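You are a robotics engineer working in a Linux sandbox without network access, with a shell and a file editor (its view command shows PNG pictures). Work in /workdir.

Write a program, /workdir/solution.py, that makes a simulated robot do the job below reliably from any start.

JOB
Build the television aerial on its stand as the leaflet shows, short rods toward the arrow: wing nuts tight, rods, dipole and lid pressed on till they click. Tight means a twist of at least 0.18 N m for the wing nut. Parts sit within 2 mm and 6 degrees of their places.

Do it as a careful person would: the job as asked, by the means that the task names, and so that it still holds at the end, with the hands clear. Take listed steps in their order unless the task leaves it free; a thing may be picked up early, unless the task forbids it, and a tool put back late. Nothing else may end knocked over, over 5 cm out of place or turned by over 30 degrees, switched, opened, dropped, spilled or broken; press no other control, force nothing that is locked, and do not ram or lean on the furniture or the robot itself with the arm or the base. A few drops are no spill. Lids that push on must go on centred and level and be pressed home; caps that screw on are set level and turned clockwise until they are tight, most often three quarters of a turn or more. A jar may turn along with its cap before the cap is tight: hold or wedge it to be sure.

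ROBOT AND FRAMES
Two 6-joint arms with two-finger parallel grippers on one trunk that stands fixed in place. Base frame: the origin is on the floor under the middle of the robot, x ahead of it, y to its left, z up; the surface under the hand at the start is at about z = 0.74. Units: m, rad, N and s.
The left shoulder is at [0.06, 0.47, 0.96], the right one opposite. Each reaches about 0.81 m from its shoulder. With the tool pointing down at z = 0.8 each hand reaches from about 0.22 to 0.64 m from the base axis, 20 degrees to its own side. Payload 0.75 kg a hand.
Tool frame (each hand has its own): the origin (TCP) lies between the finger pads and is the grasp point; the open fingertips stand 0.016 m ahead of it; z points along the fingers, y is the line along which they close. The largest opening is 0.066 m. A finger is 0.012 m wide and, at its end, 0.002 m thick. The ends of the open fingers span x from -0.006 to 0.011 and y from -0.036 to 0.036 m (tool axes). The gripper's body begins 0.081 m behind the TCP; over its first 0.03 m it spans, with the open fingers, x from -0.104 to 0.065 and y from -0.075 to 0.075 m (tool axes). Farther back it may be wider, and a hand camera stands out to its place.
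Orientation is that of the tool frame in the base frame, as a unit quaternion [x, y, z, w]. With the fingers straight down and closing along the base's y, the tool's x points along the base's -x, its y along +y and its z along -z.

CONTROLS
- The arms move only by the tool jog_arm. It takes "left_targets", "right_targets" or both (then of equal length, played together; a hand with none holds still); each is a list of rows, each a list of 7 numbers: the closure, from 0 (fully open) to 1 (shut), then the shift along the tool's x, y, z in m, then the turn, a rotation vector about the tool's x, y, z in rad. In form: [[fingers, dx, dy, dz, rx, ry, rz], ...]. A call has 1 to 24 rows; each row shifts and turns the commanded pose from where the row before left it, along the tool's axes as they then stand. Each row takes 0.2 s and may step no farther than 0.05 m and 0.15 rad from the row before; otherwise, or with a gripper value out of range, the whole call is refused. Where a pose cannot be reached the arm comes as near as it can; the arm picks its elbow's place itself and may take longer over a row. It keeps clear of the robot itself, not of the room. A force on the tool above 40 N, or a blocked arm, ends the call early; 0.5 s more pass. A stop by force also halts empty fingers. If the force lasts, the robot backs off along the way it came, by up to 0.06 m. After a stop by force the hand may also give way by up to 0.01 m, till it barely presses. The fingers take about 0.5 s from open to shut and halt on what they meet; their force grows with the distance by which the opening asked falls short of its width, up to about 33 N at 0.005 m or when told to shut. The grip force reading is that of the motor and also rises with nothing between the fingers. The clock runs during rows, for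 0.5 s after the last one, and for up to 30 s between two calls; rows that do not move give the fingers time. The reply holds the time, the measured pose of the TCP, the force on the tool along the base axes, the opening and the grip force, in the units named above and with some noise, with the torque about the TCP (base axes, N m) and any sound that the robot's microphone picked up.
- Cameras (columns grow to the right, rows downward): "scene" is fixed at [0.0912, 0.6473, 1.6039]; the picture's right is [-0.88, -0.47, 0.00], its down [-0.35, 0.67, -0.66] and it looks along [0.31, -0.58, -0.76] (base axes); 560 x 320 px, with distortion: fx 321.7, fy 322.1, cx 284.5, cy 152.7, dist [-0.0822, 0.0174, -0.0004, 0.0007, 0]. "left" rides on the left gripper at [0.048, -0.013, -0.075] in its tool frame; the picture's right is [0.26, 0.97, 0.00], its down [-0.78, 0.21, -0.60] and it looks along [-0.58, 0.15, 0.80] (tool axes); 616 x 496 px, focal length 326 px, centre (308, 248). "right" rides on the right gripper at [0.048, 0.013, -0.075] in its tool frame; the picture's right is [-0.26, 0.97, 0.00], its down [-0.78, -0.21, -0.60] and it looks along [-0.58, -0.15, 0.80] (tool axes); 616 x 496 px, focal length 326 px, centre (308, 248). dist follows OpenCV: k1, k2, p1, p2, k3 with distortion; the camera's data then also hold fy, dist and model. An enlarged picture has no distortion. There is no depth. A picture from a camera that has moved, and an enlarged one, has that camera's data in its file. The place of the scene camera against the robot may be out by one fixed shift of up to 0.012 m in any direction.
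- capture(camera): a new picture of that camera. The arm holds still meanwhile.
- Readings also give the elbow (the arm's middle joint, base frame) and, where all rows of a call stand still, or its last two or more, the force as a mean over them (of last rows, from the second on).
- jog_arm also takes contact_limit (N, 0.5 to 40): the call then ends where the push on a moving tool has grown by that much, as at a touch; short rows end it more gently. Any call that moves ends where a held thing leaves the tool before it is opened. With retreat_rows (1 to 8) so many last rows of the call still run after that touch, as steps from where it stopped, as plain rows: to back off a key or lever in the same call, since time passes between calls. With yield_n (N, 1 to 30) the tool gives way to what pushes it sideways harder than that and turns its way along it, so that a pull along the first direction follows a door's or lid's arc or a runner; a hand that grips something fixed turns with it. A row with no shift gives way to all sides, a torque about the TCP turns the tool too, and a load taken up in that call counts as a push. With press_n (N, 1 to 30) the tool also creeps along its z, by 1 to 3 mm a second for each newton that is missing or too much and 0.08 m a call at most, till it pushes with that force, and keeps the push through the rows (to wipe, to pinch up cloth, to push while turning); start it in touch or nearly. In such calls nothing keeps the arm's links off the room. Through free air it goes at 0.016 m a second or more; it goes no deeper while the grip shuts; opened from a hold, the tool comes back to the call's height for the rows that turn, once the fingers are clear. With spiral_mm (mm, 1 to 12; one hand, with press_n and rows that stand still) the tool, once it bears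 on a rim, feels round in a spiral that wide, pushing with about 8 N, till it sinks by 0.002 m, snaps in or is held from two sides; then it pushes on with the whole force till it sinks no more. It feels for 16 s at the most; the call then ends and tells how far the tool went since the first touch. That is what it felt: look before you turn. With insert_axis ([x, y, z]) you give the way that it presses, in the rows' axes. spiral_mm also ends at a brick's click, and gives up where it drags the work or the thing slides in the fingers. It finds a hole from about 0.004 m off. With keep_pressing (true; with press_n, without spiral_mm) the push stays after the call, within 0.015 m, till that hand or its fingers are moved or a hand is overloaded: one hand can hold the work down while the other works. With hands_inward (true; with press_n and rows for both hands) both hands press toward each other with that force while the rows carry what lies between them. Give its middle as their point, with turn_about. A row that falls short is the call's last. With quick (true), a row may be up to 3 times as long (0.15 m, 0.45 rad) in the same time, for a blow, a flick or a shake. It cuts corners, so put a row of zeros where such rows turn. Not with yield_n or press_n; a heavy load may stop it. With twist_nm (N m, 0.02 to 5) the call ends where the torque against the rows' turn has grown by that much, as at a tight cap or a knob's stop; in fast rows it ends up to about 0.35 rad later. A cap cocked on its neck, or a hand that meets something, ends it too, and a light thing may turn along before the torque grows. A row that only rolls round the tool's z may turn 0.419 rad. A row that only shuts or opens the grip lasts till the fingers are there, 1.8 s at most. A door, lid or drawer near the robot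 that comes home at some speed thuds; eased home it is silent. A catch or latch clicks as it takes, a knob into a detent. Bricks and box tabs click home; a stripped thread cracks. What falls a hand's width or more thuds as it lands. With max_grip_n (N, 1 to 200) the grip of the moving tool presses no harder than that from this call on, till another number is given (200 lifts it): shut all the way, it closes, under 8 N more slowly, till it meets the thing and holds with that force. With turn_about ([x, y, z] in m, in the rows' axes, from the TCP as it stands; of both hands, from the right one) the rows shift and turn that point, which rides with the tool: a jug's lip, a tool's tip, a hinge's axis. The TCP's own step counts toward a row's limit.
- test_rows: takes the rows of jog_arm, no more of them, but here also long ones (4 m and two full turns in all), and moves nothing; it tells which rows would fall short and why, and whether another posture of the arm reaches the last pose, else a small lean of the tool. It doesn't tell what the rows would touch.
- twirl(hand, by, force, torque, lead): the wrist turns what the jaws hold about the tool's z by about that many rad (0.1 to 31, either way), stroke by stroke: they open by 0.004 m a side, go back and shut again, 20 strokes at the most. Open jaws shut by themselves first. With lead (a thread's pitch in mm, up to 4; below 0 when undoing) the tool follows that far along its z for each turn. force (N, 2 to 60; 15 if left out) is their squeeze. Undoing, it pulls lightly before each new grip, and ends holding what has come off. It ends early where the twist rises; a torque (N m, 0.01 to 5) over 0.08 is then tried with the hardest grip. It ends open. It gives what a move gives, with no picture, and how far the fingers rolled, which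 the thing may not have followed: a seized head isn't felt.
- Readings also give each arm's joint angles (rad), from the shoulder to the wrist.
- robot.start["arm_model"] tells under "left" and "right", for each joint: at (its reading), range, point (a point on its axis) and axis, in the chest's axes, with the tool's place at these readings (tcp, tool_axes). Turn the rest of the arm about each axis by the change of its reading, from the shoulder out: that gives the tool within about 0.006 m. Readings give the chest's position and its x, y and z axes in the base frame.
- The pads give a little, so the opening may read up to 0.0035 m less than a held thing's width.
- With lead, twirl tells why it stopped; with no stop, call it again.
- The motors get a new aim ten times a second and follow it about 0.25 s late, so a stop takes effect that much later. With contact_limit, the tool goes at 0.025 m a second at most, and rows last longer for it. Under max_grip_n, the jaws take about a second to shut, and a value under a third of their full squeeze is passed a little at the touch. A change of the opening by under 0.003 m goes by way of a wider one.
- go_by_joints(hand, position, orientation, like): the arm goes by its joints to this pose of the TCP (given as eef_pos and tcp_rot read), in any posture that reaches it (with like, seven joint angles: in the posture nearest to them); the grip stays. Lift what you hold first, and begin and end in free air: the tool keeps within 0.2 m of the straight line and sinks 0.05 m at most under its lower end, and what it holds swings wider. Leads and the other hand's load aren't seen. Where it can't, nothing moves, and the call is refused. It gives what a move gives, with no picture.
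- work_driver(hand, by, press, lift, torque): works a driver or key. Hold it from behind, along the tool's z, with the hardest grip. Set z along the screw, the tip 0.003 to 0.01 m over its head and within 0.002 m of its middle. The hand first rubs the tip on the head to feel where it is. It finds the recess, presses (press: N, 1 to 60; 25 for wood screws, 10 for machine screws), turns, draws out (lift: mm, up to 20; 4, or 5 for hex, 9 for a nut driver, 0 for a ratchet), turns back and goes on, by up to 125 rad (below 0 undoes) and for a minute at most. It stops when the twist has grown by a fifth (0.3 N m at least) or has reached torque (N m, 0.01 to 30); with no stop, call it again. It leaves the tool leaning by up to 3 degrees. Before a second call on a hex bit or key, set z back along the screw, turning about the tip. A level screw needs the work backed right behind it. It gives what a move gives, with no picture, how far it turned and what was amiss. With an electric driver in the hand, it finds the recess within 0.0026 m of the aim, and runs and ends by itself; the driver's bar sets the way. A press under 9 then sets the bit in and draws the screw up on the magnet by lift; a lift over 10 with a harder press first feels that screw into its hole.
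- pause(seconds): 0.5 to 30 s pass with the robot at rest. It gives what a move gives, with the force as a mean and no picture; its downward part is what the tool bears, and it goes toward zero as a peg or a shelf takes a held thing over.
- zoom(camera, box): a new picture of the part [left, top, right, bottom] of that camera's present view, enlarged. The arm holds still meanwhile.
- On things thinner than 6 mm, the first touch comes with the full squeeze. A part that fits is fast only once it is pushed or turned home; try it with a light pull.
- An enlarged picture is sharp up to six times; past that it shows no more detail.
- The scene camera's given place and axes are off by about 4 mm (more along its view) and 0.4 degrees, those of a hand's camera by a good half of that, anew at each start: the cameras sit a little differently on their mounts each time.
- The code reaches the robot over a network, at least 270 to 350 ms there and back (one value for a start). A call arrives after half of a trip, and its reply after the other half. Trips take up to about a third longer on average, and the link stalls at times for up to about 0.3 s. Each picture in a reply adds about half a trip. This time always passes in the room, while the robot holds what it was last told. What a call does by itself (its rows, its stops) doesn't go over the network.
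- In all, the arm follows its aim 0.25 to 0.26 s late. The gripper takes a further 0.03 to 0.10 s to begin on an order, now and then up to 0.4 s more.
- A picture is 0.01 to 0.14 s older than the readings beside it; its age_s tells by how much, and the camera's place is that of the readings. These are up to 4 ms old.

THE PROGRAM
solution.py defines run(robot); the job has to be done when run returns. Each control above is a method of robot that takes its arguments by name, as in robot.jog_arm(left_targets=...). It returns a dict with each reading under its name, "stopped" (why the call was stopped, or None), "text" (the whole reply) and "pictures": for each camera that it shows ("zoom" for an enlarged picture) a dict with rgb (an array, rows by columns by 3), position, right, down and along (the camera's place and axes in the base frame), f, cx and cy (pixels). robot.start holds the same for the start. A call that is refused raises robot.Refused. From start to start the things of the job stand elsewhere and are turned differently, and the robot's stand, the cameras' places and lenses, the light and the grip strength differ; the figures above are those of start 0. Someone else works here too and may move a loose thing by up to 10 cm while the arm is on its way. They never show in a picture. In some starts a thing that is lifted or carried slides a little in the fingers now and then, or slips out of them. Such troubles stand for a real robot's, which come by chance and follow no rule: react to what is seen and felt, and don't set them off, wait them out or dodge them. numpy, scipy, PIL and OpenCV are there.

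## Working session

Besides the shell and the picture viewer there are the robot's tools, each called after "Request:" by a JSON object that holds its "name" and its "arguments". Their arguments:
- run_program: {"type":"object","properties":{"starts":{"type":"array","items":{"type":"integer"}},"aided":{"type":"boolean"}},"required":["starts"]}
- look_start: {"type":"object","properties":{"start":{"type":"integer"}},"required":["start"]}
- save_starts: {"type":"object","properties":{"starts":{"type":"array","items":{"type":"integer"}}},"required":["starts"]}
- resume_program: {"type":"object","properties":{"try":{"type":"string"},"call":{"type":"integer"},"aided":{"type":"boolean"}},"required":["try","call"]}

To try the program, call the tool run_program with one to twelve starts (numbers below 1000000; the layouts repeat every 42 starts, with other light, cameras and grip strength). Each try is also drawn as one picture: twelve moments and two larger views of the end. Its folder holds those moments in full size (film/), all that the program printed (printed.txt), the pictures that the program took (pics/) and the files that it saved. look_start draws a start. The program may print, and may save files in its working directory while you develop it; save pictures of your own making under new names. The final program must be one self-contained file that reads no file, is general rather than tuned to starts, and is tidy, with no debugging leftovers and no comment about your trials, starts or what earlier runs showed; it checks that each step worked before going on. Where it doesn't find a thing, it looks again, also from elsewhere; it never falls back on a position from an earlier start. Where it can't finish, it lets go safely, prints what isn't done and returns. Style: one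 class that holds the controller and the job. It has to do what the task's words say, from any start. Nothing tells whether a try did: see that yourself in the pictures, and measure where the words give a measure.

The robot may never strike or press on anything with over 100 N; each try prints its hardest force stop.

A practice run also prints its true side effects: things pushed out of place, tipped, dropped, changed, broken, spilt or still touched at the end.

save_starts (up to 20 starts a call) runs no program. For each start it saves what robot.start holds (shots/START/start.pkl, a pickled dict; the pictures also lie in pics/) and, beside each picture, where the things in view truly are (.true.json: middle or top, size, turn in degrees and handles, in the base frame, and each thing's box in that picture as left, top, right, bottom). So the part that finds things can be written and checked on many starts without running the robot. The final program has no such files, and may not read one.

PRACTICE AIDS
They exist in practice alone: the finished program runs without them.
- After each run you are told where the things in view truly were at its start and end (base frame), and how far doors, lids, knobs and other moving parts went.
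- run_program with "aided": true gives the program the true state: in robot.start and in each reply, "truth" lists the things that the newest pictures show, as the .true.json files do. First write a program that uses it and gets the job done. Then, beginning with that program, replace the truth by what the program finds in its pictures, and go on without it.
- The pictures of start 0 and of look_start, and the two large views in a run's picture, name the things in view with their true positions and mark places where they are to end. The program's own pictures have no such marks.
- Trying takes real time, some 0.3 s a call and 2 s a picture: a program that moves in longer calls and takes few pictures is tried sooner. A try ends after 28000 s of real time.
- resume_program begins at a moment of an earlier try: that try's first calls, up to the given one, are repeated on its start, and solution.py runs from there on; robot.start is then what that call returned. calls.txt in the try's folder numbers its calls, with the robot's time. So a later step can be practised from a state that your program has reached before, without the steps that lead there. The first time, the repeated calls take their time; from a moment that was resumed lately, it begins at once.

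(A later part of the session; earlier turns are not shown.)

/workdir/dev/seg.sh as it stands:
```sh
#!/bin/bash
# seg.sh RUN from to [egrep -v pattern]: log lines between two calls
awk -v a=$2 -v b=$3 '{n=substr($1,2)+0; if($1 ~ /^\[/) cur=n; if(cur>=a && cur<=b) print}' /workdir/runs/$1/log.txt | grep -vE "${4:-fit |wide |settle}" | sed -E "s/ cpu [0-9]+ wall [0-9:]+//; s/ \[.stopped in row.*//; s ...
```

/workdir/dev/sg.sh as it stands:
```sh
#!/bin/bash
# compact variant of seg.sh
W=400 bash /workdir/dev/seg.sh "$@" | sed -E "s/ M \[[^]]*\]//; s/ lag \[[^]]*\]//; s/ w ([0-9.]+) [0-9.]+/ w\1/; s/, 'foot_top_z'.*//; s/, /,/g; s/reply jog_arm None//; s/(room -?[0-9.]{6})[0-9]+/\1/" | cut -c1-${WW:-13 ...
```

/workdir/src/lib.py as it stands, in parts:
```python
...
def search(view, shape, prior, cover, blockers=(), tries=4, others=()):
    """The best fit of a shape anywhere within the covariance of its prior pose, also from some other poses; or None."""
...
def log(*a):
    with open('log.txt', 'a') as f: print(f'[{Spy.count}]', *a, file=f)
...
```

```bash
cd /workdir && for s in 2 6 9 12 20; do echo "== $s"; grep -hE "SETBACK|GAVE|REFASTEN|PRESS HOME" runs/038_start$s/log.txt | cut -c1-110 | awk '{printf "%s | ", $0} END {print ""}'; done; cat src/i_job.py
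```

```text
== 2
[359] SETBACK RuntimeError('the nut 3 does not go on')  | [859] PRESS HOME lid ('left', np.float64(0.0)) | [1003] SETBACK RuntimeError('the fingers have missed the reflector 3')  | [1291] SETBACK RuntimeError('the red 1 does not go on')  | [1367] PRESS HOME red 1 ('left', np.float64(0.2)) | [1412] PRESS HOME yellow 2 ('left', np.float64(0.7)) | [1670] SETBACK RuntimeError('the green 2 does not go on')  | [1718] PRESS HOME green 2 ('right', np.float64(0.0)) | 
== 6
[123] SETBACK RuntimeError('the hand was stopped on its way')  | [510] SETBACK RuntimeError('the nut 3 does not go on')  | [801] PRESS HOME lid ('left', np.float64(0.0)) | [1083] PRESS HOME yellow 2 ('right', np.float64(0.7)) | [1102] SETBACK RuntimeError('the yellow 1 is not to be seen from close by')  | [1120] SETBACK RuntimeError('the yellow 1 sits badly in the fingers')  | 
== 9
[516] SETBACK RuntimeError('the dipole sits badly in the fingers')  | [698] PRESS HOME lid ('left', np.float64(0.0)) | [897] PRESS HOME red 2 ('left', np.float64(0.2)) | [972] PRESS HOME yellow 2 ('right', np.float64(0.0)) | [1131] SETBACK RuntimeError('the fingers have missed the green 1')  | [1161] SETBACK RuntimeError('the green 1 has turned in the fingers')  | 
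== 12
[589] PRESS HOME lid ('right', np.float64(0.1)) | [744] PRESS HOME reflector 2 ('right', np.float64(0.0)) | [807] PRESS HOME reflector 3 ('right', np.float64(0.0)) | [839] SETBACK RuntimeError('the hand was stopped on its way')  | [1228] SETBACK RuntimeError('the green 1 sits badly in the fingers')  | [1280] PRESS HOME green 1 ('left', np.float64(0.0)) | 
== 20
[96] SETBACK RuntimeError('the hand was stopped on its way')  | [118] SETBACK RuntimeError('the boom sits badly in the fingers')  | [735] PRESS HOME lid ('left', np.float64(0.0)) | 

    # ---- taking and setting down
    def look(self, view, names, **slacks):
        """Fits the named parts in a view. Returns those that were found."""
        if set(names) & {'stand', *self.mounted}:
            self.locate_work(view)
        return [name for name in names if self.locate(view, name, slacks.get(name))]

    def neighbours(self, point, reach, without=()):
        """The parts within reach of a point, the nearest first."""
        gaps = {name: distance(SHAPES[kind], move(inv(T), point[None]), reach) for name, (kind, T) in self.layout().items() if name not in without}
        return sorted((name for name in gaps if gaps[name] < reach), key=gaps.get)

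    def widest(self, T, least, points):
        """The widest opening of the fingers that leaves them room at T."""
        return next((width for width in (OPENING, 0.05, 0.036) if width > least and hand_room(T, width, points) > 0.006), least)

    def holds(self, hand):
        return self.width(hand) > 0.004

    def take(self, name, way):
        """Picks a part up, unless it turns out to lie otherwise than was thought."""
        hand, planned, kind = way.hand, self.pose(name), self.nodes[name].kind
        self.park(OTHER[hand])
        goal = lambda back=0.0: backed(self.pose(name) @ way.G, back)
        self.travel(hand, self.joints_for(hand, goal(0.048)), self.widest(goal(0.048), way.opening, self.obstacles(self.layout())))
        self.loosen(name, spread(1, 1, 0.5, 1, 1, 2))
        view = self.picture(hand)
        self.look(view, self.neighbours(planned[:3, 3], 0.07, [name])[:3])
        found, view.free = self.locate(view, name, spread(8, 8, 4, 8, 8, 8)), ~silhouette(view, self.blockers(view, [name]))
        log('   likeness', name, found and (round(found.score, 2), round(likeness(view, kind, found.C), 2)))  # dev
        if not found or found.score * likeness(view, kind, found.C) < 0.08:
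            self.refuted.append((kind, planned[:3, 3]))
            return self.forget(name)
        if kind in ROD_LENGTHS:
            self.check_roll(view, name)
        self.ground(name)
        change = offset(planned, self.pose(name))
        log('take', name, hand, 'change', mm(change), 'opening', round(way.opening, 3), 'lean', round(lean(goal()) / DEG), way.groping)  # dev
        if (norm(change[3:]) > 15 * DEG or self.joints_for(hand, goal(), -0.02) is None
                or fingertips_low(goal(), way.opening) < max(lowest(SHAPES[kind], self.pose(name)), TABLE) - 0.0015
                or hand_room(goal(), way.opening, self.obstacles(self.layout(), name)) < -0.0005):
            return
        self.glide(hand, goal(0.018), closure=1 - way.opening / OPENING)
        self.loosen(name, spread(0.5, 0.5, 0.2, 0.5, 0.5, 1))
        if not self.look(self.picture(hand), [name], **{name: spread(4, 4, 2, 4, 4, 4)}):
            self.forget(name)
            raise RuntimeError(f'the {name} is not to be seen from close by')
        self.glide(hand, goal(0.008))
        self.settle(hand, goal(0.008), 0.0015)
        self.glide(hand, goal())
        log('   grasp error', mm(offset(goal(), self.pose(hand))))  # dev
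        if way.groping:
            self.press(hand, 5, lambda: False, 3)
            self.relax(hand)
        self.grasp(hand, name, way)

    def grasp(self, hand, name, way):
        """Shuts the fingers on a part, slowly if they meet it at a slant, lifts it a little and looks how it is held."""
        if way.skew != (0, 0) and not (self.nodes[name].kind == 'nut' and way.grip.fits):
            for width in np.arange(way.opening - 0.008, way.grip.width, -0.005):
                self.set_fingers(hand, width)
        self.set_fingers(hand, 0)
        state(self, hand, 'gripped')  # dev
        self.grip[hand], self.clarity, gripped = way.grip, 0, self.pose(hand)
        self.attach(name, hand)
        self.squeeze(name, way.grip)
        if -0.005 < self.width(hand) - way.grip.width < 0.0025:
            self.glide(hand, lifted(gripped, 0.008))
            self.check_hold(hand)
            if self.find_load(self.picture(hand), spread(4, 4, 4, 6, 6, 6)):
                self.mountable = self.mountable and self.sits_well(hand)
                return
            self.glide(hand, gripped)
        self.refuted += [(self.nodes[name].kind, self.pose(name)[:3, 3])] * (not self.holds(hand))
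        self.let_go(hand, way.opening)
        self.forget(name)
        way.grip.cost += 1
        raise RuntimeError(f'the fingers have missed the {name}')

    def squeeze(self, name, grip):
        """Takes in that the jaws have turned and centred the part. They do not turn a nut about its round hub."""
        node, hub = self.nodes[name], self.nodes[name].kind == 'nut' and grip.width == HUB
        line = unit(np.array([0, 1, 0]) - node.T[:3, 2] * node.T[1, 2]) if hub else node.T[:3, :3] @ grip.G[:3, 1]
        node.T = turned(node.T, np.cross(line, [0, 1, 0]), PAD)
        node.T[1, 3] -= move(node.T @ grip.G, PAD)[1]
        self.loosen(name, spread(0.8, 0.8, 0.8, 3, 3, 12 if hub else 3))

    def sits_well(self, hand):
        """Whether the held part lies between the fingers about as its grip has it."""
        grip, G = self.grip[hand], inv(self.nodes[self.load(hand)].T)
        deeper = fingertips_low(grip.G, grip.width) - fingertips_low(G, grip.width)
        log('   in hand', round(math.acos(min(G[2, :3] @ grip.G[2, :3], 1)) / DEG), 'deeper', round(deeper * 1e3, 1))  # dev
        return G[2, :3] @ grip.G[2, :3] > math.cos(20 * DEG) and -0.006 < deeper < grip.spare

    def let_go(self, hand, width, parent=None):
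        """Opens the fingers that far and draws them back."""
        name = self.load(hand)
        self.relax(hand, HOLD_DOWN * bool(parent and self.clicked))
        self.attach(name, parent)
        self.loosen(name, spread(1, 1, 1.5, 2, 2, 2))
        self.set_fingers(hand, min(width, OPENING))
        self.glide(hand, backed(self.pose(hand), 0.04))

    def check_hold(self, hand):
        if not self.holds(hand):
            raise RuntimeError(f'the {self.load(hand)} has slipped out')

    def find_load(self, view, slack):
        """Fits the held part in a view, though it may have slid or turned between the pads. True if it was found."""
        name = self.load(view.hand)
        self.swivel(view.hand, 2 * DEG)
        found = self.match(view, name, slack, 8)
        if not found or found.score < 0.7 * self.clarity:
            self.swivel(view.hand, 20 * DEG)
            slack = spread(10, 10, 10, 12, 12, 12)
        found = self.locate(view, name, slack)
        self.clarity = found.score if found else 0
        return bool(found)

    def sight(self, hand, others, slack):
        """Takes a picture of the held part and of the parts it goes on. Returns the view if it shows the first of those."""
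        view = self.picture(hand)
        if self.load(hand) and not self.find_load(view, slack):
            self.mountable = False
            raise RuntimeError(f'the {self.load(hand)} is not to be seen in the fingers')
        return view if others[0] in self.look(view, others) else None

    def foresight(self, view, T, others):
        """How far the place below the fingers would be left in doubt by a view like this one with the tool at T."""
        hand, layout, below = view.hand, self.layout(), shift(*move(T, PAD)[:2], self.pose(others[0])[2, 3])
        eye, H = inv(T @ self.nodes[hand + ' camera'].T), np.diag(1 / spread(3, 3, 3, 1, 1, 1) ** 2)
        places = {name: eye @ (T @ self.nodes[name].T if name == self.load(hand) else U) for name, (_, U) in layout.items()}
        for name in others:
            shape, C = SHAPES[layout[name][0]], places[name]
            bodies = view.fingers + [(SHAPES[layout[other][0]], U) for other, U in places.items() if other != name]
            s = samples(view, shape, C, overlapping(view, shape, C, bodies), 110)
            if len(s.p) >= 10:
                J = image_edges(view, C, s)[2] @ adjoint(inv(below) @ layout[name][1])
                H += J.T @ (J * (0.2 * s.w)[:, None])
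        return math.sqrt(np.diag(np.linalg.inv(H))[:2].max())

    def vantages(self, hand, T, others):
        """Poses of the tool near T from which to look past the held part at those below, the best first."""
        if self.load(hand) == 'boom':
            return [T @ shift(y=y) for y in (0.03, -0.03, 0) if self.joints_for(hand, T @ shift(y=y), 0.02) is not None]
        view, points, options = self.view_of(hand, self.robot.start['pictures'][hand]), self.surroundings(hand), []
        for x, y, z in itertools.product((0, 0.03, -0.03), (0, 0.03, -0.03), (0, 0.025)):
            U = shift(*rz(heading(T @ frame(DOWN))) @ [x, y, z]) @ T
            q = self.joints_for(hand, U, 0.02)
            column = [q] + [self.joints_for(hand, lifted(U, height)) for height in (0.03, 0.06)]
            if q is not None and (not (x or y or z) or all(self.clearance(hand, c, points) > 0.008 for c in column if c is not None)):
                options.append((self.foresight(view, U, others) + 0.006 * norm([x, y, z]), U))
        log('   vantages', [(round(c * 1e3, 2), (1e3 * (U - T)[:3, 3]).round().tolist()) for c, U in sorted(options, key=lambda o: o[0])[:4]], 'plain', round(options[0][0] * 1e3, 2))  # dev
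        return [U for _, U in sorted(options, key=lambda option: option[0])[:3]]

    def hover(self, hand, goal, heights, others):
        """Brings a held part over its goal, looking on the way down, and from the side if it hides what lies below."""
        name, heights, seen = self.load(hand), [h for h in heights if self.joints_for(hand, goal(h), 0.02) is not None], False
        if not heights:
            raise RuntimeError(f'the place for the {name} is out of reach')
        for T in self.vantages(hand, goal(heights[0]), others):
            self.travel(hand, self.joints_for(hand, T))
            self.check_hold(hand)
            seen = self.sight(hand, others, spread(6, 6, 6, 8, 8, 8)) or seen
            log('   doubt', mm(self.doubt(name, others[0])))  # dev
            if seen and name != 'boom' and self.doubt(name, others[0])[:2].max() < 0.0008:
                break
        if not seen:
            self.shifted = True
            raise RuntimeError(f'the {others[0]} is not where it was')
        if norm((goal(heights[0]) - self.pose(hand))[:3, 3]) > 0.012:
            self.travel(hand, self.joints_for(hand, goal(heights[0])))
        for above, height in zip(heights, heights[1:]):
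            if norm((goal(above) - self.pose(hand))[:2, 3]) > 0.002:
                self.glide(hand, goal(above))
            self.glide(hand, goal(height))
            self.check_hold(hand)
            self.sight(hand, others, spread(3, 3, 3, 5, 5, 5))

    def set_down(self, hand):
        """Sets the held part down on its stage, or on the best free place. Unless it surely stands there, it has to be found anew."""
        name, stage, width, step = self.load(hand), self.stage, self.grip[hand].width, self.step()
        kind, now = self.nodes[name].kind, self.obstacles(self.layout(), name)
        stands = stage is not None and tilt(inv(stage.T) @ stage.lands) < 0.05 and tilt(stage.lands) < 0.1
        self.stage, self.mountable = None, False
        if stage is None:
            seatings = self.seatings(step, self.pose(step.on), now) if step.kind == kind else []
            stage = self.staging(kind, hand, inv(self.nodes[name].T), width, now, now, seatings)
        if stage is None:
            raise RuntimeError(f'there is no free place for the {name}')
        goal = lambda height: lifted(stage.T, height) @ inv(self.nodes[name].T)
        self.travel(hand, self.joints_for(hand, goal(0.015)))
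        self.check_hold(hand)
        seen = self.find_load(self.picture(hand), spread(6, 6, 6, 8, 8, 8))
        log('SET DOWN', name, seen, stands, brief(stage.T), 'lean', round(lean(goal(0)) / DEG))  # dev
        if self.joints_for(hand, goal(0), -0.02) is None or lowest(BODY, goal(0)) < MAT + 0.002 or hand_room(goal(0), width, now) < -0.002:
            raise RuntimeError(f'the {name} has turned in the fingers')
        gap = max(MAT - 0.001 - fingertips_low(goal(0), width), 0 if seen else 0.008)
        self.glide(hand, goal(gap + 0.004))
        self.glide(hand, goal(gap - 0.002), 0.003)
        self.let_go(hand, width + 0.008)
        self.transfers += 1
        if stands and not gap:
            self.nodes[name].T = frame(rz(heading(self.pose(name))), (*self.pose(name)[:2, 3], stage.lands[2, 3]))
        else:
            self.forget(name)

    # ---- screwing
    def stroke(self, hand, middle, end, width, **options):
        """Sets the fingers and then rolls them about their middle to that angle. Returns why that was stopped, if it was.

        Only open fingers are brought back on their line: what holds others off it would fling them the other way."""
        start = offset(middle, self.pose(hand))[5]
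        path = self.through(hand, [rolled(middle, a) for a in np.linspace(start, end, int(abs(end - start) / 0.4) + 2)], np.inf)
        aims = [self.aim[hand]] + self.aims_along(hand, path[1:], None if self.width(hand) > CLEAR - 0.005 else path[0])
        return self.jog(hand, aims, 1 - width / OPENING, quick=True, **options)
< truncated lines 228-326 >
...r self.clicked:
                return

    def press(self, hand, limit, done, count=9):
        """Presses down harder and harder, up to a limit, until it is done."""
        for _ in range(count):
            if done() or self.bearing(hand) > limit:
                return
            self.push(hand, 4)
            state(self, hand, 'push')  # dev

    def entered(self, step, height, drop):
        """Whether a part is in its place, by its height over the seat and by how much lower it has got than when it was blocked."""
        if self.clicked or step.kind in STRADDLING:
            return self.clicked
        return (step.first < 0.007 and drop > 0.0023) or (not step.thread and height < min(0.6 * step.first, 0.004))

    def next_peck(self, step, pecks):
        """Where beside its seat to try a part next. Legs first feel across the boom; once they are astride, the pin feels along it."""
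        if step.kind in STRADDLING:
            astride = [k for k, peck in enumerate(pecks) if peck.height < step.first - 0.003]
            across, since = (pecks[astride[-1]].aside[1], len(pecks) - 1 - astride[-1]) if astride else (0, len(pecks))
            return np.array([SWEEP[len(astride)], across + SWEEP[since]])
        pecks = pecks[bool(step.thread):]
        deepest = min(pecks, key=lambda peck: peck.level, default=None)
        found = step.first < 0.007 and any(peck.level - deepest.level > 0.0023 for peck in pecks)
        return PECKS[len(pecks)] + (deepest.at if found else 0)

    def insert(self, hand, step, seat, others):
        """Brings a part that hovers over its seat down on it. Where it is blocked, it tries the places round about.

        A nut drops so little that it is first set beside the hole, to feel how high the stud is."""
        name, tip, pecks, self.clicked = self.load(hand), self.tip(hand), [], False
        place = lambda: offset(self.pose(step.on) @ seat, self.pose(name))
        height = lambda: place()[2]
        for _ in PECKS:
            feeling = step.thread and not pecks
            aside = 0.005 * (inv(self.pose(step.on) @ seat) @ self.pose(hand))[:2, 1] if feeling else self.next_peck(step, pecks)
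            goal = lambda z: self.pose(step.on) @ seat @ shift(*aside, z) @ inv(self.nodes[name].T)
            self.settle(hand, goal(step.first + 0.005), 0.001 if feeling else 0.0005)
            self.lower(hand, goal, height, step)
            if step.kind in STRADDLING and height() < step.first - 0.003:
                self.press(hand, step.force, lambda: self.clicked or height() < step.floor)
            pecks.append(Rec(aside=aside, level=move(forward(hand, self.q[hand]), tip)[2], at=place()[:2], height=height()))
            drop = max(peck.level for peck in pecks) - pecks[-1].level
            log('PECK', name, aside * 1e3, mm(place()), self.clicked, round(drop * 1e3, 1)); show_truth(self, hand, step.kind, above=0.8)  # dev
            if self.entered(step, height(), drop):
                return
            if step.kind not in ('balun', 'lid', *STRADDLING) and drop < 0.0005 and abs(height() - step.first) < 0.005:
                D = self.relative(name, step.on)[0]
                self.tie(name, step.on, lifted(D, step.first - height()), spread(1e3, 1e3, 0.5 if step.thread else 1.5, 1e3, 1e3, 1e3))
            self.rise(hand, step, seat, others)
        raise RuntimeError(f'the {name} does not go on')

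    def rise(self, hand, step, seat, others):
        """Lifts a part that was blocked off its place, and looks at both again."""
        name = self.load(hand)
        self.relax(hand)
        self.glide(hand, lifted(self.pose(hand), step.first + 0.008 - min(offset(self.pose(step.on) @ seat, self.pose(name))[2], step.first)))
        self.check_hold(hand)
        self.glide(hand, self.pose(step.on) @ seat @ shift(z=step.first + 0.006) @ inv(self.nodes[name].T))
        self.loosen('stand', SLIDING / 2)
        self.loosen(name, spread(0.3, 0.3, 0.3, 1, 1, 0.5))
        self.swivel(hand, 4 * DEG)
        self.sight(hand, others, spread(3, 3, 3, 5, 5, 5))
        if not self.sits_well(hand):
            raise RuntimeError(f'the {name} has shifted in the fingers')

    def mount(self, hand, step):
        """Puts the held part on its seat and lets go of it."""
        name, width = self.load(hand), self.grip[hand].width
        others, points = self.fixture(step, (self.pose(step.on) @ step.seats[0])[:3, 3]), self.obstacles(self.layout(), name)
        cost, seat = seat_option(hand, inv(self.nodes[name].T), width, step, self.pose(step.on), points)
        log('mount', name, hand, 'cost', round(cost, 1), others)  # dev
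        if cost == np.inf:
            cost, seat = seat_option(hand, self.grip[hand].G, width, step, self.pose(step.on), points)
        goal = lambda height: lifted(self.pose(step.on) @ seat, height) @ inv(self.nodes[name].T)
        self.loosen('stand', SLIDING)
        tight = distance(SHAPES[step.kind], move(inv(lifted(self.pose(step.on) @ seat, step.first + 0.025)), points)) < 0.01
        self.hover(hand, goal, [step.first + more for more in [0.055] * tight + [0.025, 0.007]], others)
        log('   doubt', mm(self.doubt(name, step.on)), 'lean', round(lean(self.pose(hand)) / DEG), 'room', hand_room(goal(0), width, self.obstacles(self.layout(), name)), 'in hand', mm(offset(inv(self.grip[hand].G), self.nodes[name].T)))  # dev
        self.checkpoint('hover ' + name)  # dev
        self.mountable = False
        if (not self.sits_well(hand) or self.joints_for(hand, goal(0), -0.02) is None
                or hand_room(goal(0), width, self.obstacles(self.layout(), name)) < -0.004):
            raise RuntimeError(f'the {name} sits badly in the fingers')
        self.insert(hand, step, seat, others)
        self.placed, self.nodes[name].seat = Rec(name=name, hand=hand, presses=0), seat
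        rooms = {gap: hand_room(self.pose(hand), width + gap, self.obstacles(self.layout(), name)) for gap in (0.018, 0.013, 0.008)}
        self.let_go(hand, width + next(gap for gap in rooms if rooms[gap] > min(rooms[0.008] - 0.0005, 0.003)), step.on)
        self.set_fingers(hand, self.widest(self.pose(hand), self.width(hand), self.obstacles(self.layout())))
        self.checkpoint('set ' + name)  # dev

    def fast(self):
        """Whether the part that was last put on has clicked, and none has popped off."""
        return self.clicked and self.unlatched(1) <= 0

    def off_seat(self, view, name, step):
        """How far off its seat a view shows a part, or None. It is also sought farther away, but cannot lie below its seat."""
        seat = self.nodes[name].seat
        self.loosen('stand', 2 * SLIDING)
        self.add(name, step.on, seat, spread(1, 1, 2, 2, 2, 2))
        self.look(view, self.fixture(step, self.pose(name)[:3, 3]))
        for slack in (spread(4, 4, 6, 6, 6, 6), None):
            self.add(name, step.on, seat, spread(1, 1, 2, 2, 2, 2))
            found = self.locate(view, name, slack)
            if offset(seat, self.nodes[name].T)[2] > -0.002:
                break
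        return offset(seat, self.nodes[name].T) if found else None

    def seated(self, name, step, hand):
        """Looks whether a part sits on its seat: with the hand that is over it, if there is one, and if need be from other sides.

        The balun's shiny can is hard to measure, but its pocket leaves it little play."""
        views, place = [self.picture(hand)] if hand else [], (self.pose(step.on) @ self.nodes[name].seat)[:3, 3]
        aside, above, turn_limit = (0.008, 0.004, 12) if step.kind == 'balun' else (0.0022, 0.007, 6) if step.clicks else (0.003, 0.005, 6)
        for k in range(3):
            if len(views) <= k:
                self.look_down(views, place, 0.18)
            off = self.off_seat(views[k], name, step) if len(views) > k else None
            log('PLACED', name, off is not None, off is not None and mm(off), self.clicked, self.unlatched(1)); show_truth(self, hand, step.kind, above=0.8)  # dev
            if step.clicks and self.fast():
                return True
            if off is not None:
                return norm(off[:2]) < aside and off[2] < above and norm(off[3:]) < turn_limit * DEG
        self.forget(name)
        return False

    def press_home(self, name, step):
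        """Presses on a part that sits on its seat until it clicks."""
        way = pressing_way(step.kind, self.pose(name), self.obstacles(self.layout(), name))
        log('PRESS HOME', name, way and (way.hand, round(way.cost, 1)))  # dev
        if way:
            hand, goal = way.hand, lambda back=0.0: backed(self.pose(name) @ way.G, back)
            self.park(OTHER[hand])
            self.travel(hand, self.joints_for(hand, goal(0.035)), self.widest(goal(0.035), way.opening, self.obstacles(self.layout())))
            self.look(self.picture(hand), self.fixture(step, self.pose(name)[:3, 3]) + [name])
            self.set_fingers(hand, way.opening)
            self.glide(hand, goal(0.008))
            self.settle(hand, goal(0.008), 0.001)
            self.glide(hand, goal())
            self.set_fingers(hand, 0)
            self.press(hand, step.force, self.fast, 12)
            self.relax(hand, HOLD_DOWN)
            self.set_fingers(hand, way.opening)
            self.glide(hand, backed(self.pose(hand), 0.04))

    def secure(self, step):
        """Finishes the step whose part was let go on its seat, or notes that the part has come off."""
        name = self.placed.name
        done = self.screw(name, step) if step.thread else self.seated(name, step, self.placed.hand)
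        if done and step.clicks and not self.fast():
            self.placed.hand, self.placed.presses = None, self.placed.presses + 1
            self.press_home(name, step)
            done = self.clicked
            if not done and self.placed.presses < (5 if name == 'dipole' else 2):
                return
        self.placed = None
        if not done:
            self.attach(name, None)
            raise RuntimeError(f'the {name} has not stayed on its seat')
        if not step.thread:
            self.tie(name, step.on, self.nodes[name].seat, spread(0.4, 0.4, 0.4, 0.7, 0.7, 0.7))
        self.mounted.append(name)
        self.latched += min(self.unlatched(), 0)
        self.checkpoint('done ' + name)  # dev

    def refasten(self):
        """After a pop, takes up again the step of the next part that may have made it."""
        self.suspects = [name for name in self.suspects if name in self.mounted and self.steps[self.mounted.index(name)].clicks]
        log('REFASTEN', self.suspects, self.unlatched())  # dev
        if self.suspects:
            index = self.mounted.index(self.suspects.pop(0))
            self.placed, self.clicked = Rec(name=self.mounted.pop(index), hand=None, presses=0), True
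            self.steps.insert(len(self.mounted), self.steps.pop(index))
        else:
            self.latched += self.unlatched()

    # ---- the job
    def fetch(self, step):
        """Takes up a part for a step, or one that has to be moved first."""
        name, way = self.best_way(step)
        if way is None:
            self.forget(name)
            raise RuntimeError(f'there is no way to take the {name}')
        log('WAY', name, way.hand, round(way.cost, 1), 'staged' if way.stage else 'direct', way.skew)  # dev
        for other in self.layout() if way.stage is None else ():
            aside = other not in self.mounted + ['stand', name] and self.cleared.count(other) < 6 and self.clearing(other, name)
            if aside:
                name, way = other, aside
                self.cleared.append(other)
                log('CLEARING', name, way.hand, way.skew)  # dev
                break
        self.stage, self.mountable = way.stage, way.stage is None
        self.take(name, way)

    def advance(self):
        """Takes the next action toward the step whose turn it is."""
        step, hand = self.step(), next(filter(self.load, HANDS), None)
        if hand and not self.holds(hand):
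            self.forget(self.load(hand))
        elif self.shifted:
            self.find_stand()
        elif hand and self.mountable:
            self.mount(hand, step)
        elif hand:
            self.set_down(hand)
        elif self.placed:
            self.secure(step)
        elif self.lost_at is not None or not self.loose(step.kind):
            self.seek(step.kind)
        else:
            self.fetch(step)

    def withdraw(self):
        """Takes each hand straight up from whatever it may touch."""
        for hand in HANDS:
            if self.clearance(hand, self.q[hand], self.surroundings(hand)) < 0.01:
                self.relax(hand)
                for goal in (lifted(self.pose(hand), 0.025), backed(self.pose(hand), 0.025)):
                    if self.joints_for(hand, goal) is not None:
                        self.glide(hand, goal)
                        break

    def attempt(self, action, *arguments):
        """Does an action; after a setback the hands draw back. True if it went well."""
        try:
            action(*arguments)
            return True
        except Exception as setback:
            log('SETBACK', repr(setback), '' if type(setback) is RuntimeError else traceback.format_exc())  # dev
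            if action != self.withdraw:
                self.attempt(self.withdraw)
            return False

    def complete(self):
        """Keeps at the next step until it is done and no click is missing, or it has gone wrong too often."""
        count, setbacks, self.transfers = len(self.mounted), 0, 0
        for _ in range(90):
            if setbacks > PATIENCE or (len(self.mounted) > count and self.unlatched() <= 0):
                break
            setbacks += not self.attempt(self.refasten if len(self.mounted) > count else self.advance)
        return len(self.mounted) > count

    def prepare(self):
        """Finds the parts. Of the two nuts on the clamp, the one that is nearer to the robot's middle comes first."""
        self.seek()
        if not self.loose('stand'):
            raise RuntimeError('the stand is not to be found')
        boom = self.pose('stand') @ self.steps[0].seats[0]
        self.steps[2:4] = sorted(self.steps[2:4], key=lambda step: abs((boom @ step.seats[0])[1, 3]))

    def retire(self, hand):
        """Sets down what the hand still holds and takes it clear of the work."""
        if self.load(hand) and self.holds(hand):
            self.set_down(hand)
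        self.park(hand)

    def build(self):
        """Does the steps in their order, and tells what is left undone."""
        if any(self.attempt(self.prepare) for _ in range(3)):
            all(self.complete() for _ in LEAFLET)
        for hand in HANDS:
            any(self.attempt(self.retire, hand) for _ in range(3))
        left = [step.kind for step in self.steps[len(self.mounted):]]
        print('not done: ' + ', '.join(left) if left else 'the aerial is built')
```

```bash
cd /workdir && sed -n 218,332p src/i_job.py
```

```text
    def twist(self, hand):
        """The torque with which the wrist turns clockwise."""
        return -float(self.pose(hand)[:3, 2] @ self.reply[hand + '_ft_torque'])

    def find_nut(self, view, name, step):
        """Looks for a nut on its stud. Returns how far it is above its seat, or None."""
        seat, fits, doubt = lifted(step.seats[0], -step.thread), [], spread(0.8, 0.8, 2.5, 1, 1, 12)
        for height, yaw in itertools.product((0.001, 0.0045), np.arange(6) * np.pi / 6):
            T = seat @ frame(rz(yaw), (0, 0, height))
            self.add(name, step.on, T, doubt)
            fits.append((self.match(view, name, tries=0), T))
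        found, T = max(fits, key=lambda item: item[0].score if item[0] else 0)
        self.add(name, step.on, T, doubt)
        return offset(seat, self.nodes[name].T)[2] if found and self.locate(view, name, tries=0) else None

    def spin(self, hand, name, middle):
        """Turns a nut by its wings, half a turn a stroke. True if it has become tight."""
        angle = lambda: offset(middle, self.pose(hand))[5]
        astray = lambda: norm(offset(rolled(middle, angle()), self.pose(hand))[:2])
        self.stroke(hand, middle, wrap(heading(inv(middle) @ self.pose(name) @ frame(DOWN)), np.pi), CLEAR)
        for k in range(22):
            if angle() > STROKE / 2 - 0.3:
                self.stroke(hand, middle, angle() - STROKE, CLEAR)
                state(self, hand, f'   back off {mm(offset(rolled(middle, angle()), self.pose(hand)))}')  # dev
            stopped = self.stroke(hand, middle, STROKE / 2, DRIVE, twist_nm=0.25)
            state(self, hand, f'stroke {k} twist {self.twist(hand):.2f} off {mm(offset(rolled(middle, angle()), self.pose(hand)))}')  # dev
            while stopped and 'torque' in stopped and angle() < STROKE / 2 + 0.1 and astray() < 0.006:
                self.stroke(hand, middle, angle() + 0.11, CLENCH)
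                state(self, hand, f'tighten twist {self.twist(hand):.2f} at {angle():.2f} off {mm(offset(rolled(middle, angle()), self.pose(hand)))}')  # dev
                if self.twist(hand) > 0.4:
                    return True
            if astray() > 0.007:
                break
        return False

    def screw(self, name, step):
        """Screws a nut that sits on its stud down till it is tight. False if it has come off."""
        seat, tight, misses = lambda: (self.pose(step.on) @ lifted(step.seats[0], -step.thread))[:3, 3], False, 0
        others = self.fixture(step, seat())
        ways = [turning_way(hand, seat(), self.obstacles(self.layout(), name)) for hand in HANDS]
        if not any(ways):
            raise RuntimeError(f'there is no room to turn the {name}')
        way = min(filter(None, ways), key=lambda way: way.cost)
        hand, planned = way.hand, seat()
        log('SCREW', name, hand, 'cost', round(way.cost, 1), 'room', round(way.room * 1e3, 1), 'lean', round(lean(way.T) / DEG))  # dev
        middle = lambda: shift(*(seat() - planned)) @ way.T
        goal = lambda back=0.0: backed(rolled(middle(), 0), back)
        self.park(OTHER[hand])
        for _ in range(7):
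            self.travel(hand, self.joints_for(hand, backed(rolled(middle(), (0, 1.3, -1.3)[misses]), 0.03)), CLEAR)
            self.loosen('stand', 3 * SLIDING)
            view = self.sight(hand, others, None)
            if view is None:
                self.shifted = True
                raise RuntimeError(f'the {step.on} is not where it was')
            height = self.find_nut(view, name, step)
            log('NUT', name, height and round(height * 1e3, 1), tight); show_truth(self, hand, 'nut', 'stand')  # dev
            misses = misses + 1 if height is None else 0
            if misses > 2 and not tight:
                self.forget(name)
            if misses > 2 or (tight and not misses and height < 0.0035):
                return tight
            if misses:
                continue
            self.glide(hand, goal(0.012))
            self.look(self.picture(hand), others + [name])
            self.glide(hand, goal(0.003))
            self.settle(hand, goal(0.003), 0.001)
            self.glide(hand, goal())
            tight = self.spin(hand, name, middle())
            self.relax(hand)
            self.set_fingers(hand, CLEAR)
            self.glide(hand, backed(self.pose(hand), 0.03))
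        raise RuntimeError(f'the {name} does not get tight')

    # ---- mounting
    def fixture(self, step, point):
        """The parts by which the place of a step is told."""
        near = [name for name in self.neighbours(point, 0.05) if name in self.mounted or name == 'stand']
        return [step.on] + [name for name in near if name != step.on][:3]

    def lower(self, hand, goal, height, step):
        """Lowers a held part bit by bit until it bears on something, clicks or is as low as it may go.

        Near a touch the shoulder does it: whether that sticks or slips, the part stays on its line. Once the part
        is guided by what it goes on, it is not steered any more."""
        stalls, free = 0, True
        while stalls < 3 and height() > step.floor:
            before = height()
            free = free and not stalls and before > step.first - 0.001
            target = lambda z: goal(z) if free else lifted(self.pose(hand), z - before)
            if 0.005 < before < step.first - 0.006:
                self.glide(hand, target(max(before - 0.009, 0.002)))
            else:
                self.ease(hand, target(min(before - 0.003, max(step.first - 0.002, before - 0.005))), [1, 3, 4, 5])
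            state(self, hand, f'lower {mm(offset(goal(0) @ self.nodes[self.load(hand)].T, self.pose(self.load(hand))))}')  # dev
            stalls = stalls + 1 if before - height() < 0.001 else 0
            if self.bearing(hand) > 7 or self.clicked:
                return

    def press(self, hand, limit, done, count=9):
        """Presses down harder and harder, up to a limit, until it is done."""
        for _ in range(count):
            if done() or self.bearing(hand) > limit:
                return
            self.push(hand, 4)
            state(self, hand, 'push')  # dev

    def entered(self, step, height, drop):
        """Whether a part is in its place, by its height over the seat and by how much lower it has got than when it was blocked."""
        if self.clicked or step.kind in STRADDLING:
            return self.clicked
        return (step.first < 0.007 and drop > 0.0023) or (not step.thread and height < min(0.6 * step.first, 0.004))
```

```bash
cd /workdir && WW=170 bash dev/sg.sh 038_start22 183 352 "fit |travel|vantages|doubt" | head -90
```

```text
[183] TRUTH {'boom clamp',[0.51,-0.024,0.844],90.0,0
[183] CHECKPOINT done clamp t 454.7
[183] WAY nut 2 left 2.1 direct (0,0)
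[187] wide nut 2 ok score 0.54 odd 1.9 share 1.00 away [-0.9 -2.2 -1.2 8. -0.1 7.9]
[187] likeness nut 2 (0.52,1.0)
[187] take nut 2 left change [1.2 -3.8 -0.3 -0. -0.1 1.1] opening 0.029 lean 32 False
[189] wide nut 2 ok score 0.53 odd 0.2 share 1.00 away [-0.3 0.5 -0.7 0.5 0.3 0.2]
[190] settle [0. 0.9 0.3] [-0. -0.3 -0.]
[191] grasp error [-0.1 0.3 0.3 -0. -0.2 0.4]
[192] gripped F [4.7,1.2,8.8] w0.014 tool [366.5 373. 761.2]
[194] wide nut 2 ok score 0.44 odd 0.2 share 0.99 away [-0. -0.2 1.4 -1.9 -0.7 -0.4]
[194] wide nut 2 ok score 0.44 odd 0.2 share 0.99 away [-0. -0.2 1.4 -1.9 -0.7 -0.4]
[194] in hand 2 deeper 2.2
[194] mount nut 2 left cost 0.9 ['boom','stand','clamp']
[197] wide nut 2 ok score 0.43 odd 0.1 share 1.00 away [-0.2 -0. -0.5 -0.6 2.3 0.5]
[197] wide nut 2 ok score 0.43 odd 0.1 share 1.00 away [-0.2 -0. -0.5 -0.6 2.3 0.5]
[197] wide boom+ ok score 0.61 odd 0.9 share 0.85 away [0.9 1.6 0.2 0.1 0.3 0.3]
[201] wide nut 2 ok score 0.43 odd 0.4 share 1.00 away [-0.6 0.1 -0.3 0.4 3.1 0.1]
[201] wide nut 2 ok score 0.43 odd 0.4 share 1.00 away [-0.6 0.1 -0.3 0.4 3.1 0.1]
[201] wide boom+ ok score 0.64 odd 0.4 share 0.58 away [-0.5 -0.3 0.5 -0. 0.1 0.]
[201] CHECKPOINT hover nut 2 t 505.1
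[201] in hand 2 deeper 2.3
[201] settle [-1.6 -2.8 -3.8] [0.1 -1.5 -0.1]
[202] settle [-2.1 -1.7 -3.2] [1. -1.6 0.6]
[203] settle [0. -0.4 -2.] [1.5 -1.2 1.]
[204] lower [-0.3 0. 6. 1.9 1.2 0.1] F [1.0,-0.5,1.5] w0.014 tool [507.3 5.7 876.7]
[205] lower [-0.2 -0.3 3.7 1.8 1.1 0.1] F [-4.6,4.6,4.6] w0.014 tool [507.4 6.1 874.4]
[206] lower [-0.6 -0.2 3.6 1.9 1.2 0.2] F [-4.0,3.7,7.9] w0.014 tool [507.6 5.9 874.3]
[206] PECK nut 2 [0.03 5.] [-0.5 4.7 3.6 1.9 1.2 0.2] False 0.0
[207] TRUTH {'wing nut',[0.507,-0.004,0.87],150.0,3
[208] relaxed F [-5.2,5.1,-0.8] w0.014 tool [507.8 5.5 875.4]
[211] wide nut 2 ok score 0.46 odd 0.1 share 1.00 away [-0.4 0.1 -0.2 0.7 1.6 -0.1]
[211] wide nut 2 ok score 0.46 odd 0.1 share 1.00 away [-0.4 0.1 -0.2 0.7 1.6 -0.1]
[211] wide boom+ ok score 0.65 odd 0.2 share 0.59 away [0.1 0.1 -0.3 0. 0. 0.]
[211] in hand 3 deeper 2.0
[211] settle [2. 1.3 -0.1] [0.6 -1. 0.2]
[212] settle [-1.3 -2.4 -0.6] [-0.1 -1.2 0.3]
[213] settle [-0.3 -0.1 -1.8] [0.6 -1.2 0.]
[214] lower [0.2 -0.4 2.5 0.6 0.7 0.1] F [-5.0,4.7,0.9] w0.0139 tool [509.6 10.3 873.7]
[215] lower [0.1 -0.5 1.6 0.5 0.7 0.1] F [-3.2,4.8,1.9] w0.0139 tool [509.7 10.4 872.8]
[216] lower [-0.3 -1. -0.7 0.4 0.7 0.1] F [-2.8,4.1,3.2] w0.014 tool [510.3 10.6 870.5]
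[217] lower [-0.6 -1. -0.8 0.5 0.8 0.1] F [-3.5,3.7,8.2] w0.014 tool [510.5 10.5 870.3]
[217] PECK nut 2 [0. 0.] [-0.6 -1. -0.8 0.5 0.8 0.1] False 4.2
[218] TRUTH {'wing nut',[0.51,0.0,0.865],152.0,0
[219] relaxed F [-4.5,4.6,1.1] w0.014 tool [510.4 10.3 870.3]
[222] CHECKPOINT set nut 2 t 531.0
[222] SCREW nut 2 left cost 3.6 room 5.2 lean 25
[224] wide boom+ ok score 0.53 odd 0.6 share 0.94 away [-0.1 -0.5 0.5 0.1 -0.2 0.1]
[224] NUT nut 2 5.0 False
[225] TRUTH {'aerial stand',[0.51,-0.035,0.803],-90.0,0
[225] TRUTH {'wing nut',[0.51,0.0,0.865],152.0,0
[225] TRUTH {'wing nut',[0.422,-0.013,0.756],-55.0,0
[225] TRUTH {'wing nut',[0.608,-0.041,0.756],110.0,0
[227] wide boom+ ok score 0.52 odd 0.3 share 0.86 away [0.1 -0. -0.3 0.1 0. -0.1]
[228] settle [1.4 -0.5 -0.8] [0.2 0.2 -0.3]
[229] settle [-1.1 1.8 -1.3] [0.1 0.9 0.2]
[230] settle [-0.6 0. 0.6] [0.5 0.5 -0.4]
[233] stroke 0 twist 0.07 off [0.6 1.1 -1. 1. -0.2 0.] F [-7.1,8.5,0.8] w0.0172 tool [510.9 9.6 882.4]
[234] back off [0.1 1.2 0.8 -2.1 -0.8 -0.] F [-6.0,5.3,-0.3] w0.0423 tool [512.8 14.8 878.8]
[235] stroke 1 twist 0.00 off [-0.1 3.6 -2.9 0.6 -0.1 0.] F [-2.5,2.3,-0.1] w0.0173 tool [511.3 8.2 885.2]
[236] back off [-1. 0.6 0.7 -2.1 -0.8 -0.] F [-5.7,5.7,-1.3] w0.0419 tool [513.6 15.8 878.7]
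[237] stroke 2 twist 0.05 off [-7.1 4.9 -3. 0.4 -0.5 0.] F [-2.0,-0.4,3.7] w0.0171 tool [506.6 3. 886.3]
[238] relaxed F [2.5,-2.7,1.6] w0.0171 tool [506.1 3.5 886.]
[242] wide boom+ ok score 0.57 odd 1.2 share 0.96 away [0.2 -0.8 0.2 0.3 -0.1 0.1]
[242] NUT nut 2 4.7 False
[243] TRUTH {'aerial stand',[0.51,-0.035,0.803],-90.0,0
[243] TRUTH {'wing nut',[0.51,0.0,0.865],-59.0,0
[243] TRUTH {'wing nut',[0.422,-0.013,0.756],-55.0,0
[243] TRUTH {'wing nut',[0.608,-0.041,0.756],110.0,0
[245] wide boom+ ok score 0.55 odd 0.8 share 0.86 away [-0. 0.2 -0.1 0.2 0. -0.1]
[246] settle [1. 0.3 -0.3] [-0. 0.3 -0.4]
[247] settle [-1. 0.7 -0.6] [-0.2 0.6 -0.2]
[248] settle [-0.6 -0.6 0.3] [0.1 0.3 0.1]
[251] stroke 0 twist -0.01 off [1.1 1. -0.8 0.1 0.1 0.] F [-0.9,0.6,0.7] w0.0164 tool [510.3 9.9 882.1]
[252] back off [-0.1 -0.4 0.7 -1. -0.2 -0.] F [1.1,-1.3,1.1] w0.0417 tool [513.4 14.7 879.3]
[253] stroke 1 twist 0.02 off [5.8 7. -4. -1.2 0.6 0.] F [9.0,-5.9,5.0] w0.0146 tool [517. 9.9 887.2]
[254] relaxed F [2.1,-1.2,-0.6] w0.0161 tool [517.8 9.6 887.8]
[258] wide boom+ ok score 0.55 odd 1.6 share 0.95 away [0.7 1.2 0.3 -0.4 -0. 0.]
[258] NUT nut 2 3.9 False
[259] TRUTH {'aerial stand',[0.511,-0.035,0.803],-90.0,0
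[259] TRUTH {'wing nut',[0.511,0.0,0.864],151.0,0
[259] TRUTH {'wing nut',[0.422,-0.013,0.756],-55.0,0
[259] TRUTH {'wing nut',[0.608,-0.041,0.756],110.0,0
[261] wide boom+ ok score 0.55 odd 0.9 share 0.84 away [-0.4 -0.2 -0.3 -0.2 -0.1 0.1]
[262] settle [0.9 -0.6 -0.4] [0.2 -0.2 -0.2]
[263] settle [-0.8 0.8 -0.8] [0.2 0.1 0.2]
[264] settle [-1.2 1.2 -0.7] [0.2 0.2 -0.1]
[265] settle [0.1 0.3 0.6] [0.2 -0.2 -0.4]
[268] stroke 0 twist 0.03 off [1.6 -1.4 0.3 1.3 0.3 0.] F [-3.9,5.0,-0.1] w0.0172 tool [510.8 11.1 880.2]
[269] back off [-0.2 1.6 0.2 -2.1 -1. -0.] F [-5.9,6.2,-0.6] w0.0422 tool [512.5 15. 879.1]
```

```bash
cd /workdir && cat > dev/scr.py <<'E'
import sys,glob,re,numpy as np
for run in sys.argv[1:]:
  for d in sorted(glob.glob(f'/workdir/runs/{run}_start*'),key=lambda s:int(s.split('start')[1])):
    eps=[];cur=None
    for l in open(d+'/log.txt'):
        m=re.search(r'\[(\d+)\] SCREW (nut \d) (\w+) cost (\S+) room (\S+) lean (\d+)',l)
        if m: cur=dict(at=m[1],n=m[2],h=m[3],cost=m[4],room=m[5],lean=m[6],st=0,app=0,offs=[],end='?',tool=None);eps.append(cur)
        elif cur:
            m=re.search(r'stroke (\d+) twist (\S+) off \[(.*?)\].*tool \[(.*?)\]',l)
            if m:
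                cur['st']+=1;cur['app']+=m[1]=='0';cur['offs'].append([float(x) for x in m[3].split()][:3]);cur['tool']=m[4].split()
            if 'CHECKPOINT done' in l: cur['end']='ok';cur=None
            elif 'SETBACK' in l: cur['end']=l.split("('")[1][-22:-4];cur=None
    for e in eps:
        o=np.array(e['offs']) if e['offs'] else np.zeros((1,3))
        print(d.split('/')[-1].replace('_start',' '),e['at'],e['n'],e['h'][0],'c',e['cost'],'room',e['room'],'lean',e['lean'],'str',e['st'],'app',e['app'],'off',np.median(np.hypot(o[:,0],o[:,1])).round(1),'z',np.median(o[:,2]).round(1),e['tool'] and [round(float(x)) for x in e['tool'][:2]],e['end'])
E
python3 dev/scr.py 037 038 | awk '!(($1" "$2" "$4" "$5) in s){s[$1" "$2" "$4" "$5]=1;print}' | sort -k12,12n
```

```text
037 15 572 nut 2 l c 0.4 room 2.6 lean 0 str 18 app 2 off 1.5 z 0.2 [508, 260] ok
037 17 312 nut 2 l c 0.0 room 5.8 lean 0 str 14 app 1 off 1.1 z 0.6 [466, 152] ok
037 2 191 nut 3 l c 0.1 room 5.2 lean 0 str 14 app 1 off 1.2 z 0.3 [465, 101] ok
037 2 278 nut 1 l c 0.0 room 5.5 lean 0 str 13 app 1 off 1.5 z -0.2 [465, 149] ok
038 10 1012 nut 3 l c 0.3 room 2.9 lean 0 str 0 app 0 off 0.0 z 0.0 None stayed on its seat
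038 2 406 nut 3 l c 0.1 room 5.7 lean 0 str 13 app 1 off 1.6 z 0.1 [457, 97] ok
038 2 491 nut 2 l c 0.0 room 3.1 lean 0 str 15 app 1 off 1.4 z 0.3 [461, 152] ok
038 20 359 nut 2 l c 0.0 room 5.7 lean 0 str 14 app 1 off 1.8 z -0.0 [461, 130] ok
037 12 303 nut 3 l c 0.2 room 4.4 lean 5 str 13 app 1 off 3.6 z -0.9 [440, 53] ok
037 12 494 nut 2 r c 0.2 room 2.5 lean 5 str 14 app 1 off 0.8 z 0.3 [459, -236] ok
037 14 755 nut 2 l c 0.4 room 3.3 lean 5 str 14 app 1 off 1.0 z -0.0 [484, 228] ok
037 17 220 nut 3 l c 0.1 room 3.7 lean 5 str 13 app 1 off 0.7 z 0.2 [462, 99] ok
037 17 450 nut 1 l c 0.1 room 2.8 lean 5 str 14 app 1 off 1.0 z 0.1 [465, 395] ok
037 19 418 nut 3 l c 0.5 room 2.5 lean 5 str 13 app 1 off 1.1 z 0.0 [511, 339] ok
037 2 555 nut 2 l c 0.1 room 2.7 lean 5 str 13 app 1 off 2.0 z -0.3 [466, 390] ok
037 5 712 nut 3 l c 0.1 room 2.9 lean 5 str 13 app 1 off 1.0 z -0.3 [464, 283] ok
037 7 543 nut 3 l c 0.2 room 2.5 lean 5 str 14 app 1 off 0.8 z 0.1 [520, 360] ok
037 9 404 nut 2 l c 0.4 room 3.1 lean 5 str 13 app 1 off 1.1 z 0.2 [462, 285] ok
038 0 1130 nut 1 l c 0.4 room 2.8 lean 5 str 13 app 1 off 1.8 z -0.8 [498, 221] ok
038 12 271 nut 3 l c 0.2 room 4.6 lean 5 str 14 app 1 off 2.4 z -0.5 [446, 58] ok
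038 12 449 nut 2 r c 0.3 room 2.3 lean 5 str 14 app 1 off 0.8 z 0.2 [458, -234] ok
038 15 428 nut 1 l c 0.2 room 2.5 lean 5 str 14 app 1 off 1.1 z -0.2 [518, 263] ok
038 2 638 nut 1 l c 0.2 room 2.6 lean 5 str 13 app 1 off 1.8 z -0.1 [461, 392] ok
038 20 271 nut 1 l c 0.1 room 3.9 lean 5 str 14 app 1 off 1.7 z -0.0 [460, 82] ok
038 20 516 nut 3 l c 0.2 room 2.5 lean 5 str 16 app 1 off 1.8 z 0.2 [461, 370] ok
038 21 314 nut 1 l c 0.1 room 4.1 lean 5 str 16 app 2 off 2.0 z -1.0 [525, 167] ok
038 21 482 nut 2 l c 0.2 room 2.5 lean 5 str 13 app 1 off 1.2 z 0.0 [525, 407] ok
038 6 583 nut 3 l c 0.4 room 2.7 lean 5 str 13 app 1 off 2.1 z 0.0 [511, 344] ok
038 8 464 nut 2 l c 0.2 room 2.5 lean 5 str 14 app 1 off 1.8 z -0.6 [513, 335] ok
038 9 454 nut 2 l c 0.4 room 2.1 lean 5 str 13 app 1 off 1.2 z 0.2 [461, 281] ok
037 19 301 nut 1 l c 0.6 room 2.8 lean 10 str 14 app 1 off 2.4 z 0.3 [512, 102] ok
037 5 532 nut 2 l c 0.6 room 2.7 lean 10 str 15 app 1 off 0.5 z -0.6 [456, 45] ok
037 7 367 nut 1 l c 0.4 room 2.9 lean 10 str 14 app 1 off 1.5 z 0.4 [510, 116] ok
037 9 285 nut 1 l c 0.5 room 3.1 lean 10 str 16 app 1 off 1.0 z -0.4 [454, 45] ok
038 21 233 nut 3 l c 0.7 room 3.4 lean 10 str 14 app 1 off 1.5 z 1.0 [509, 103] ok
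038 6 301 nut 1 l c 0.4 room 2.9 lean 10 str 14 app 1 off 1.3 z 0.1 [505, 110] ok
038 8 335 nut 1 l c 0.7 room 2.5 lean 10 str 15 app 2 off 3.1 z 0.2 [512, 94] ok
038 9 325 nut 3 l c 0.6 room 3.1 lean 10 str 14 app 1 off 1.1 z -0.4 [457, 42] ok
037 10 1080 nut 2 l c 1.2 room 4.6 lean 15 str 20 app 1 off 1.1 z 0.2 [504, 58] ?
037 12 169 nut 1 l c 1.4 room 3.1 lean 15 str 14 app 2 off 3.0 z -1.4 [442, 6] ok
037 14 523 nut 3 r c 2.1 room 4.8 lean 15 str 18 app 2 off 3.7 z -1.6 [489, -63] ok
037 15 326 nut 3 l c 1.7 room 2.4 lean 15 str 16 app 2 off 2.6 z 0.8 [475, 22] ok
037 15 429 nut 1 r c 1.5 room 5.1 lean 15 str 16 app 1 off 1.3 z 0.4 [472, -32] ok
037 19 220 nut 2 l c 1.9 room 4.6 lean 15 str 14 app 1 off 3.0 z 0.9 [510, 52] ok
037 5 285 nut 1 r c 2.0 room 4.5 lean 15 str 33 app 7 off 3.1 z -0.3 [454, 2] does not get tight
037 7 244 nut 2 l c 1.4 room 4.4 lean 15 str 17 app 1 off 1.9 z -0.2 [514, 69] ok
037 9 173 nut 3 r c 1.9 room 2.2 lean 15 str 16 app 2 off 2.2 z 0.3 [458, -6] ok
038 10 595 nut 1 l c 1.6 room 2.5 lean 15 str 16 app 1 off 1.5 z -0.1 [501, 45] ok
038 12 156 nut 1 l c 1.4 room 3.5 lean 15 str 13 app 1 off 2.6 z -1.4 [442, 8] ok
038 15 220 nut 3 l c 1.7 room 2.2 lean 15 str 13 app 1 off 2.9 z 0.5 [476, 25] ok
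038 15 305 nut 2 r c 1.6 room 5.0 lean 15 str 13 app 1 off 1.3 z 0.3 [472, -28] ok
038 6 200 nut 2 l c 1.5 room 4.4 lean 15 str 16 app 2 off 1.7 z 0.5 [496, 56] ok
038 9 208 nut 1 r c 1.6 room 4.9 lean 15 str 17 app 3 off 3.1 z 0.3 [454, -14] ok
037 0 595 nut 1 r c 2.0 room 4.2 lean 20 str 49 app 5 off 2.9 z -1.7 [548, -59] does not get tight
037 1 689 nut 1 l c 2.1 room 2.2 lean 20 str 16 app 3 off 2.4 z -0.2 [502, 33] ok
038 22 537 nut 1 r c 2.5 room 5.2 lean 20 str 46 app 7 off 4.2 z -0.7 [526, -30] does not get tight
038 8 190 nut 3 l c 2.1 room 4.3 lean 20 str 18 app 6 off 4.0 z 0.0 [510, 46] ok
037 0 189 nut 2 l c 3.2 room 3.2 lean 25 str 16 app 7 off 5.0 z -2.3 [504, -1] does not get tight
037 1 460 nut 2 r c 3.5 room 2.2 lean 25 str 44 app 5 off 2.9 z 0.5 [532, -32] s not where it was
037 10 727 nut 1 l c 3.2 room 3.8 lean 25 str 29 app 7 off 4.8 z -1.9 [495, -1] does not get tight
037 14 386 nut 1 l c 3.4 room 2.6 lean 25 str 19 app 4 off 3.0 z -0.8 [501, 20] ok
038 0 235 nut 2 l c 3.2 room 2.4 lean 25 str 62 app 7 off 3.1 z -0.2 [526, -1] does not get tight
038 1 1570 nut 3 l c 3.0 room 2.7 lean 25 str 20 app 2 off 2.4 z -0.4 [554, 56] ok
038 1 455 nut 2 r c 3.5 room 2.3 lean 25 str 42 app 7 off 5.0 z -2.8 [523, -16] does not get tight
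038 10 261 nut 2 r c 3.3 room 2.3 lean 25 str 17 app 7 off 4.5 z -2.6 [508, -8] does not get tight
038 22 222 nut 2 l c 3.6 room 5.2 lean 25 str 22 app 7 off 3.5 z -1.9 [527, 22] does not get tight
```

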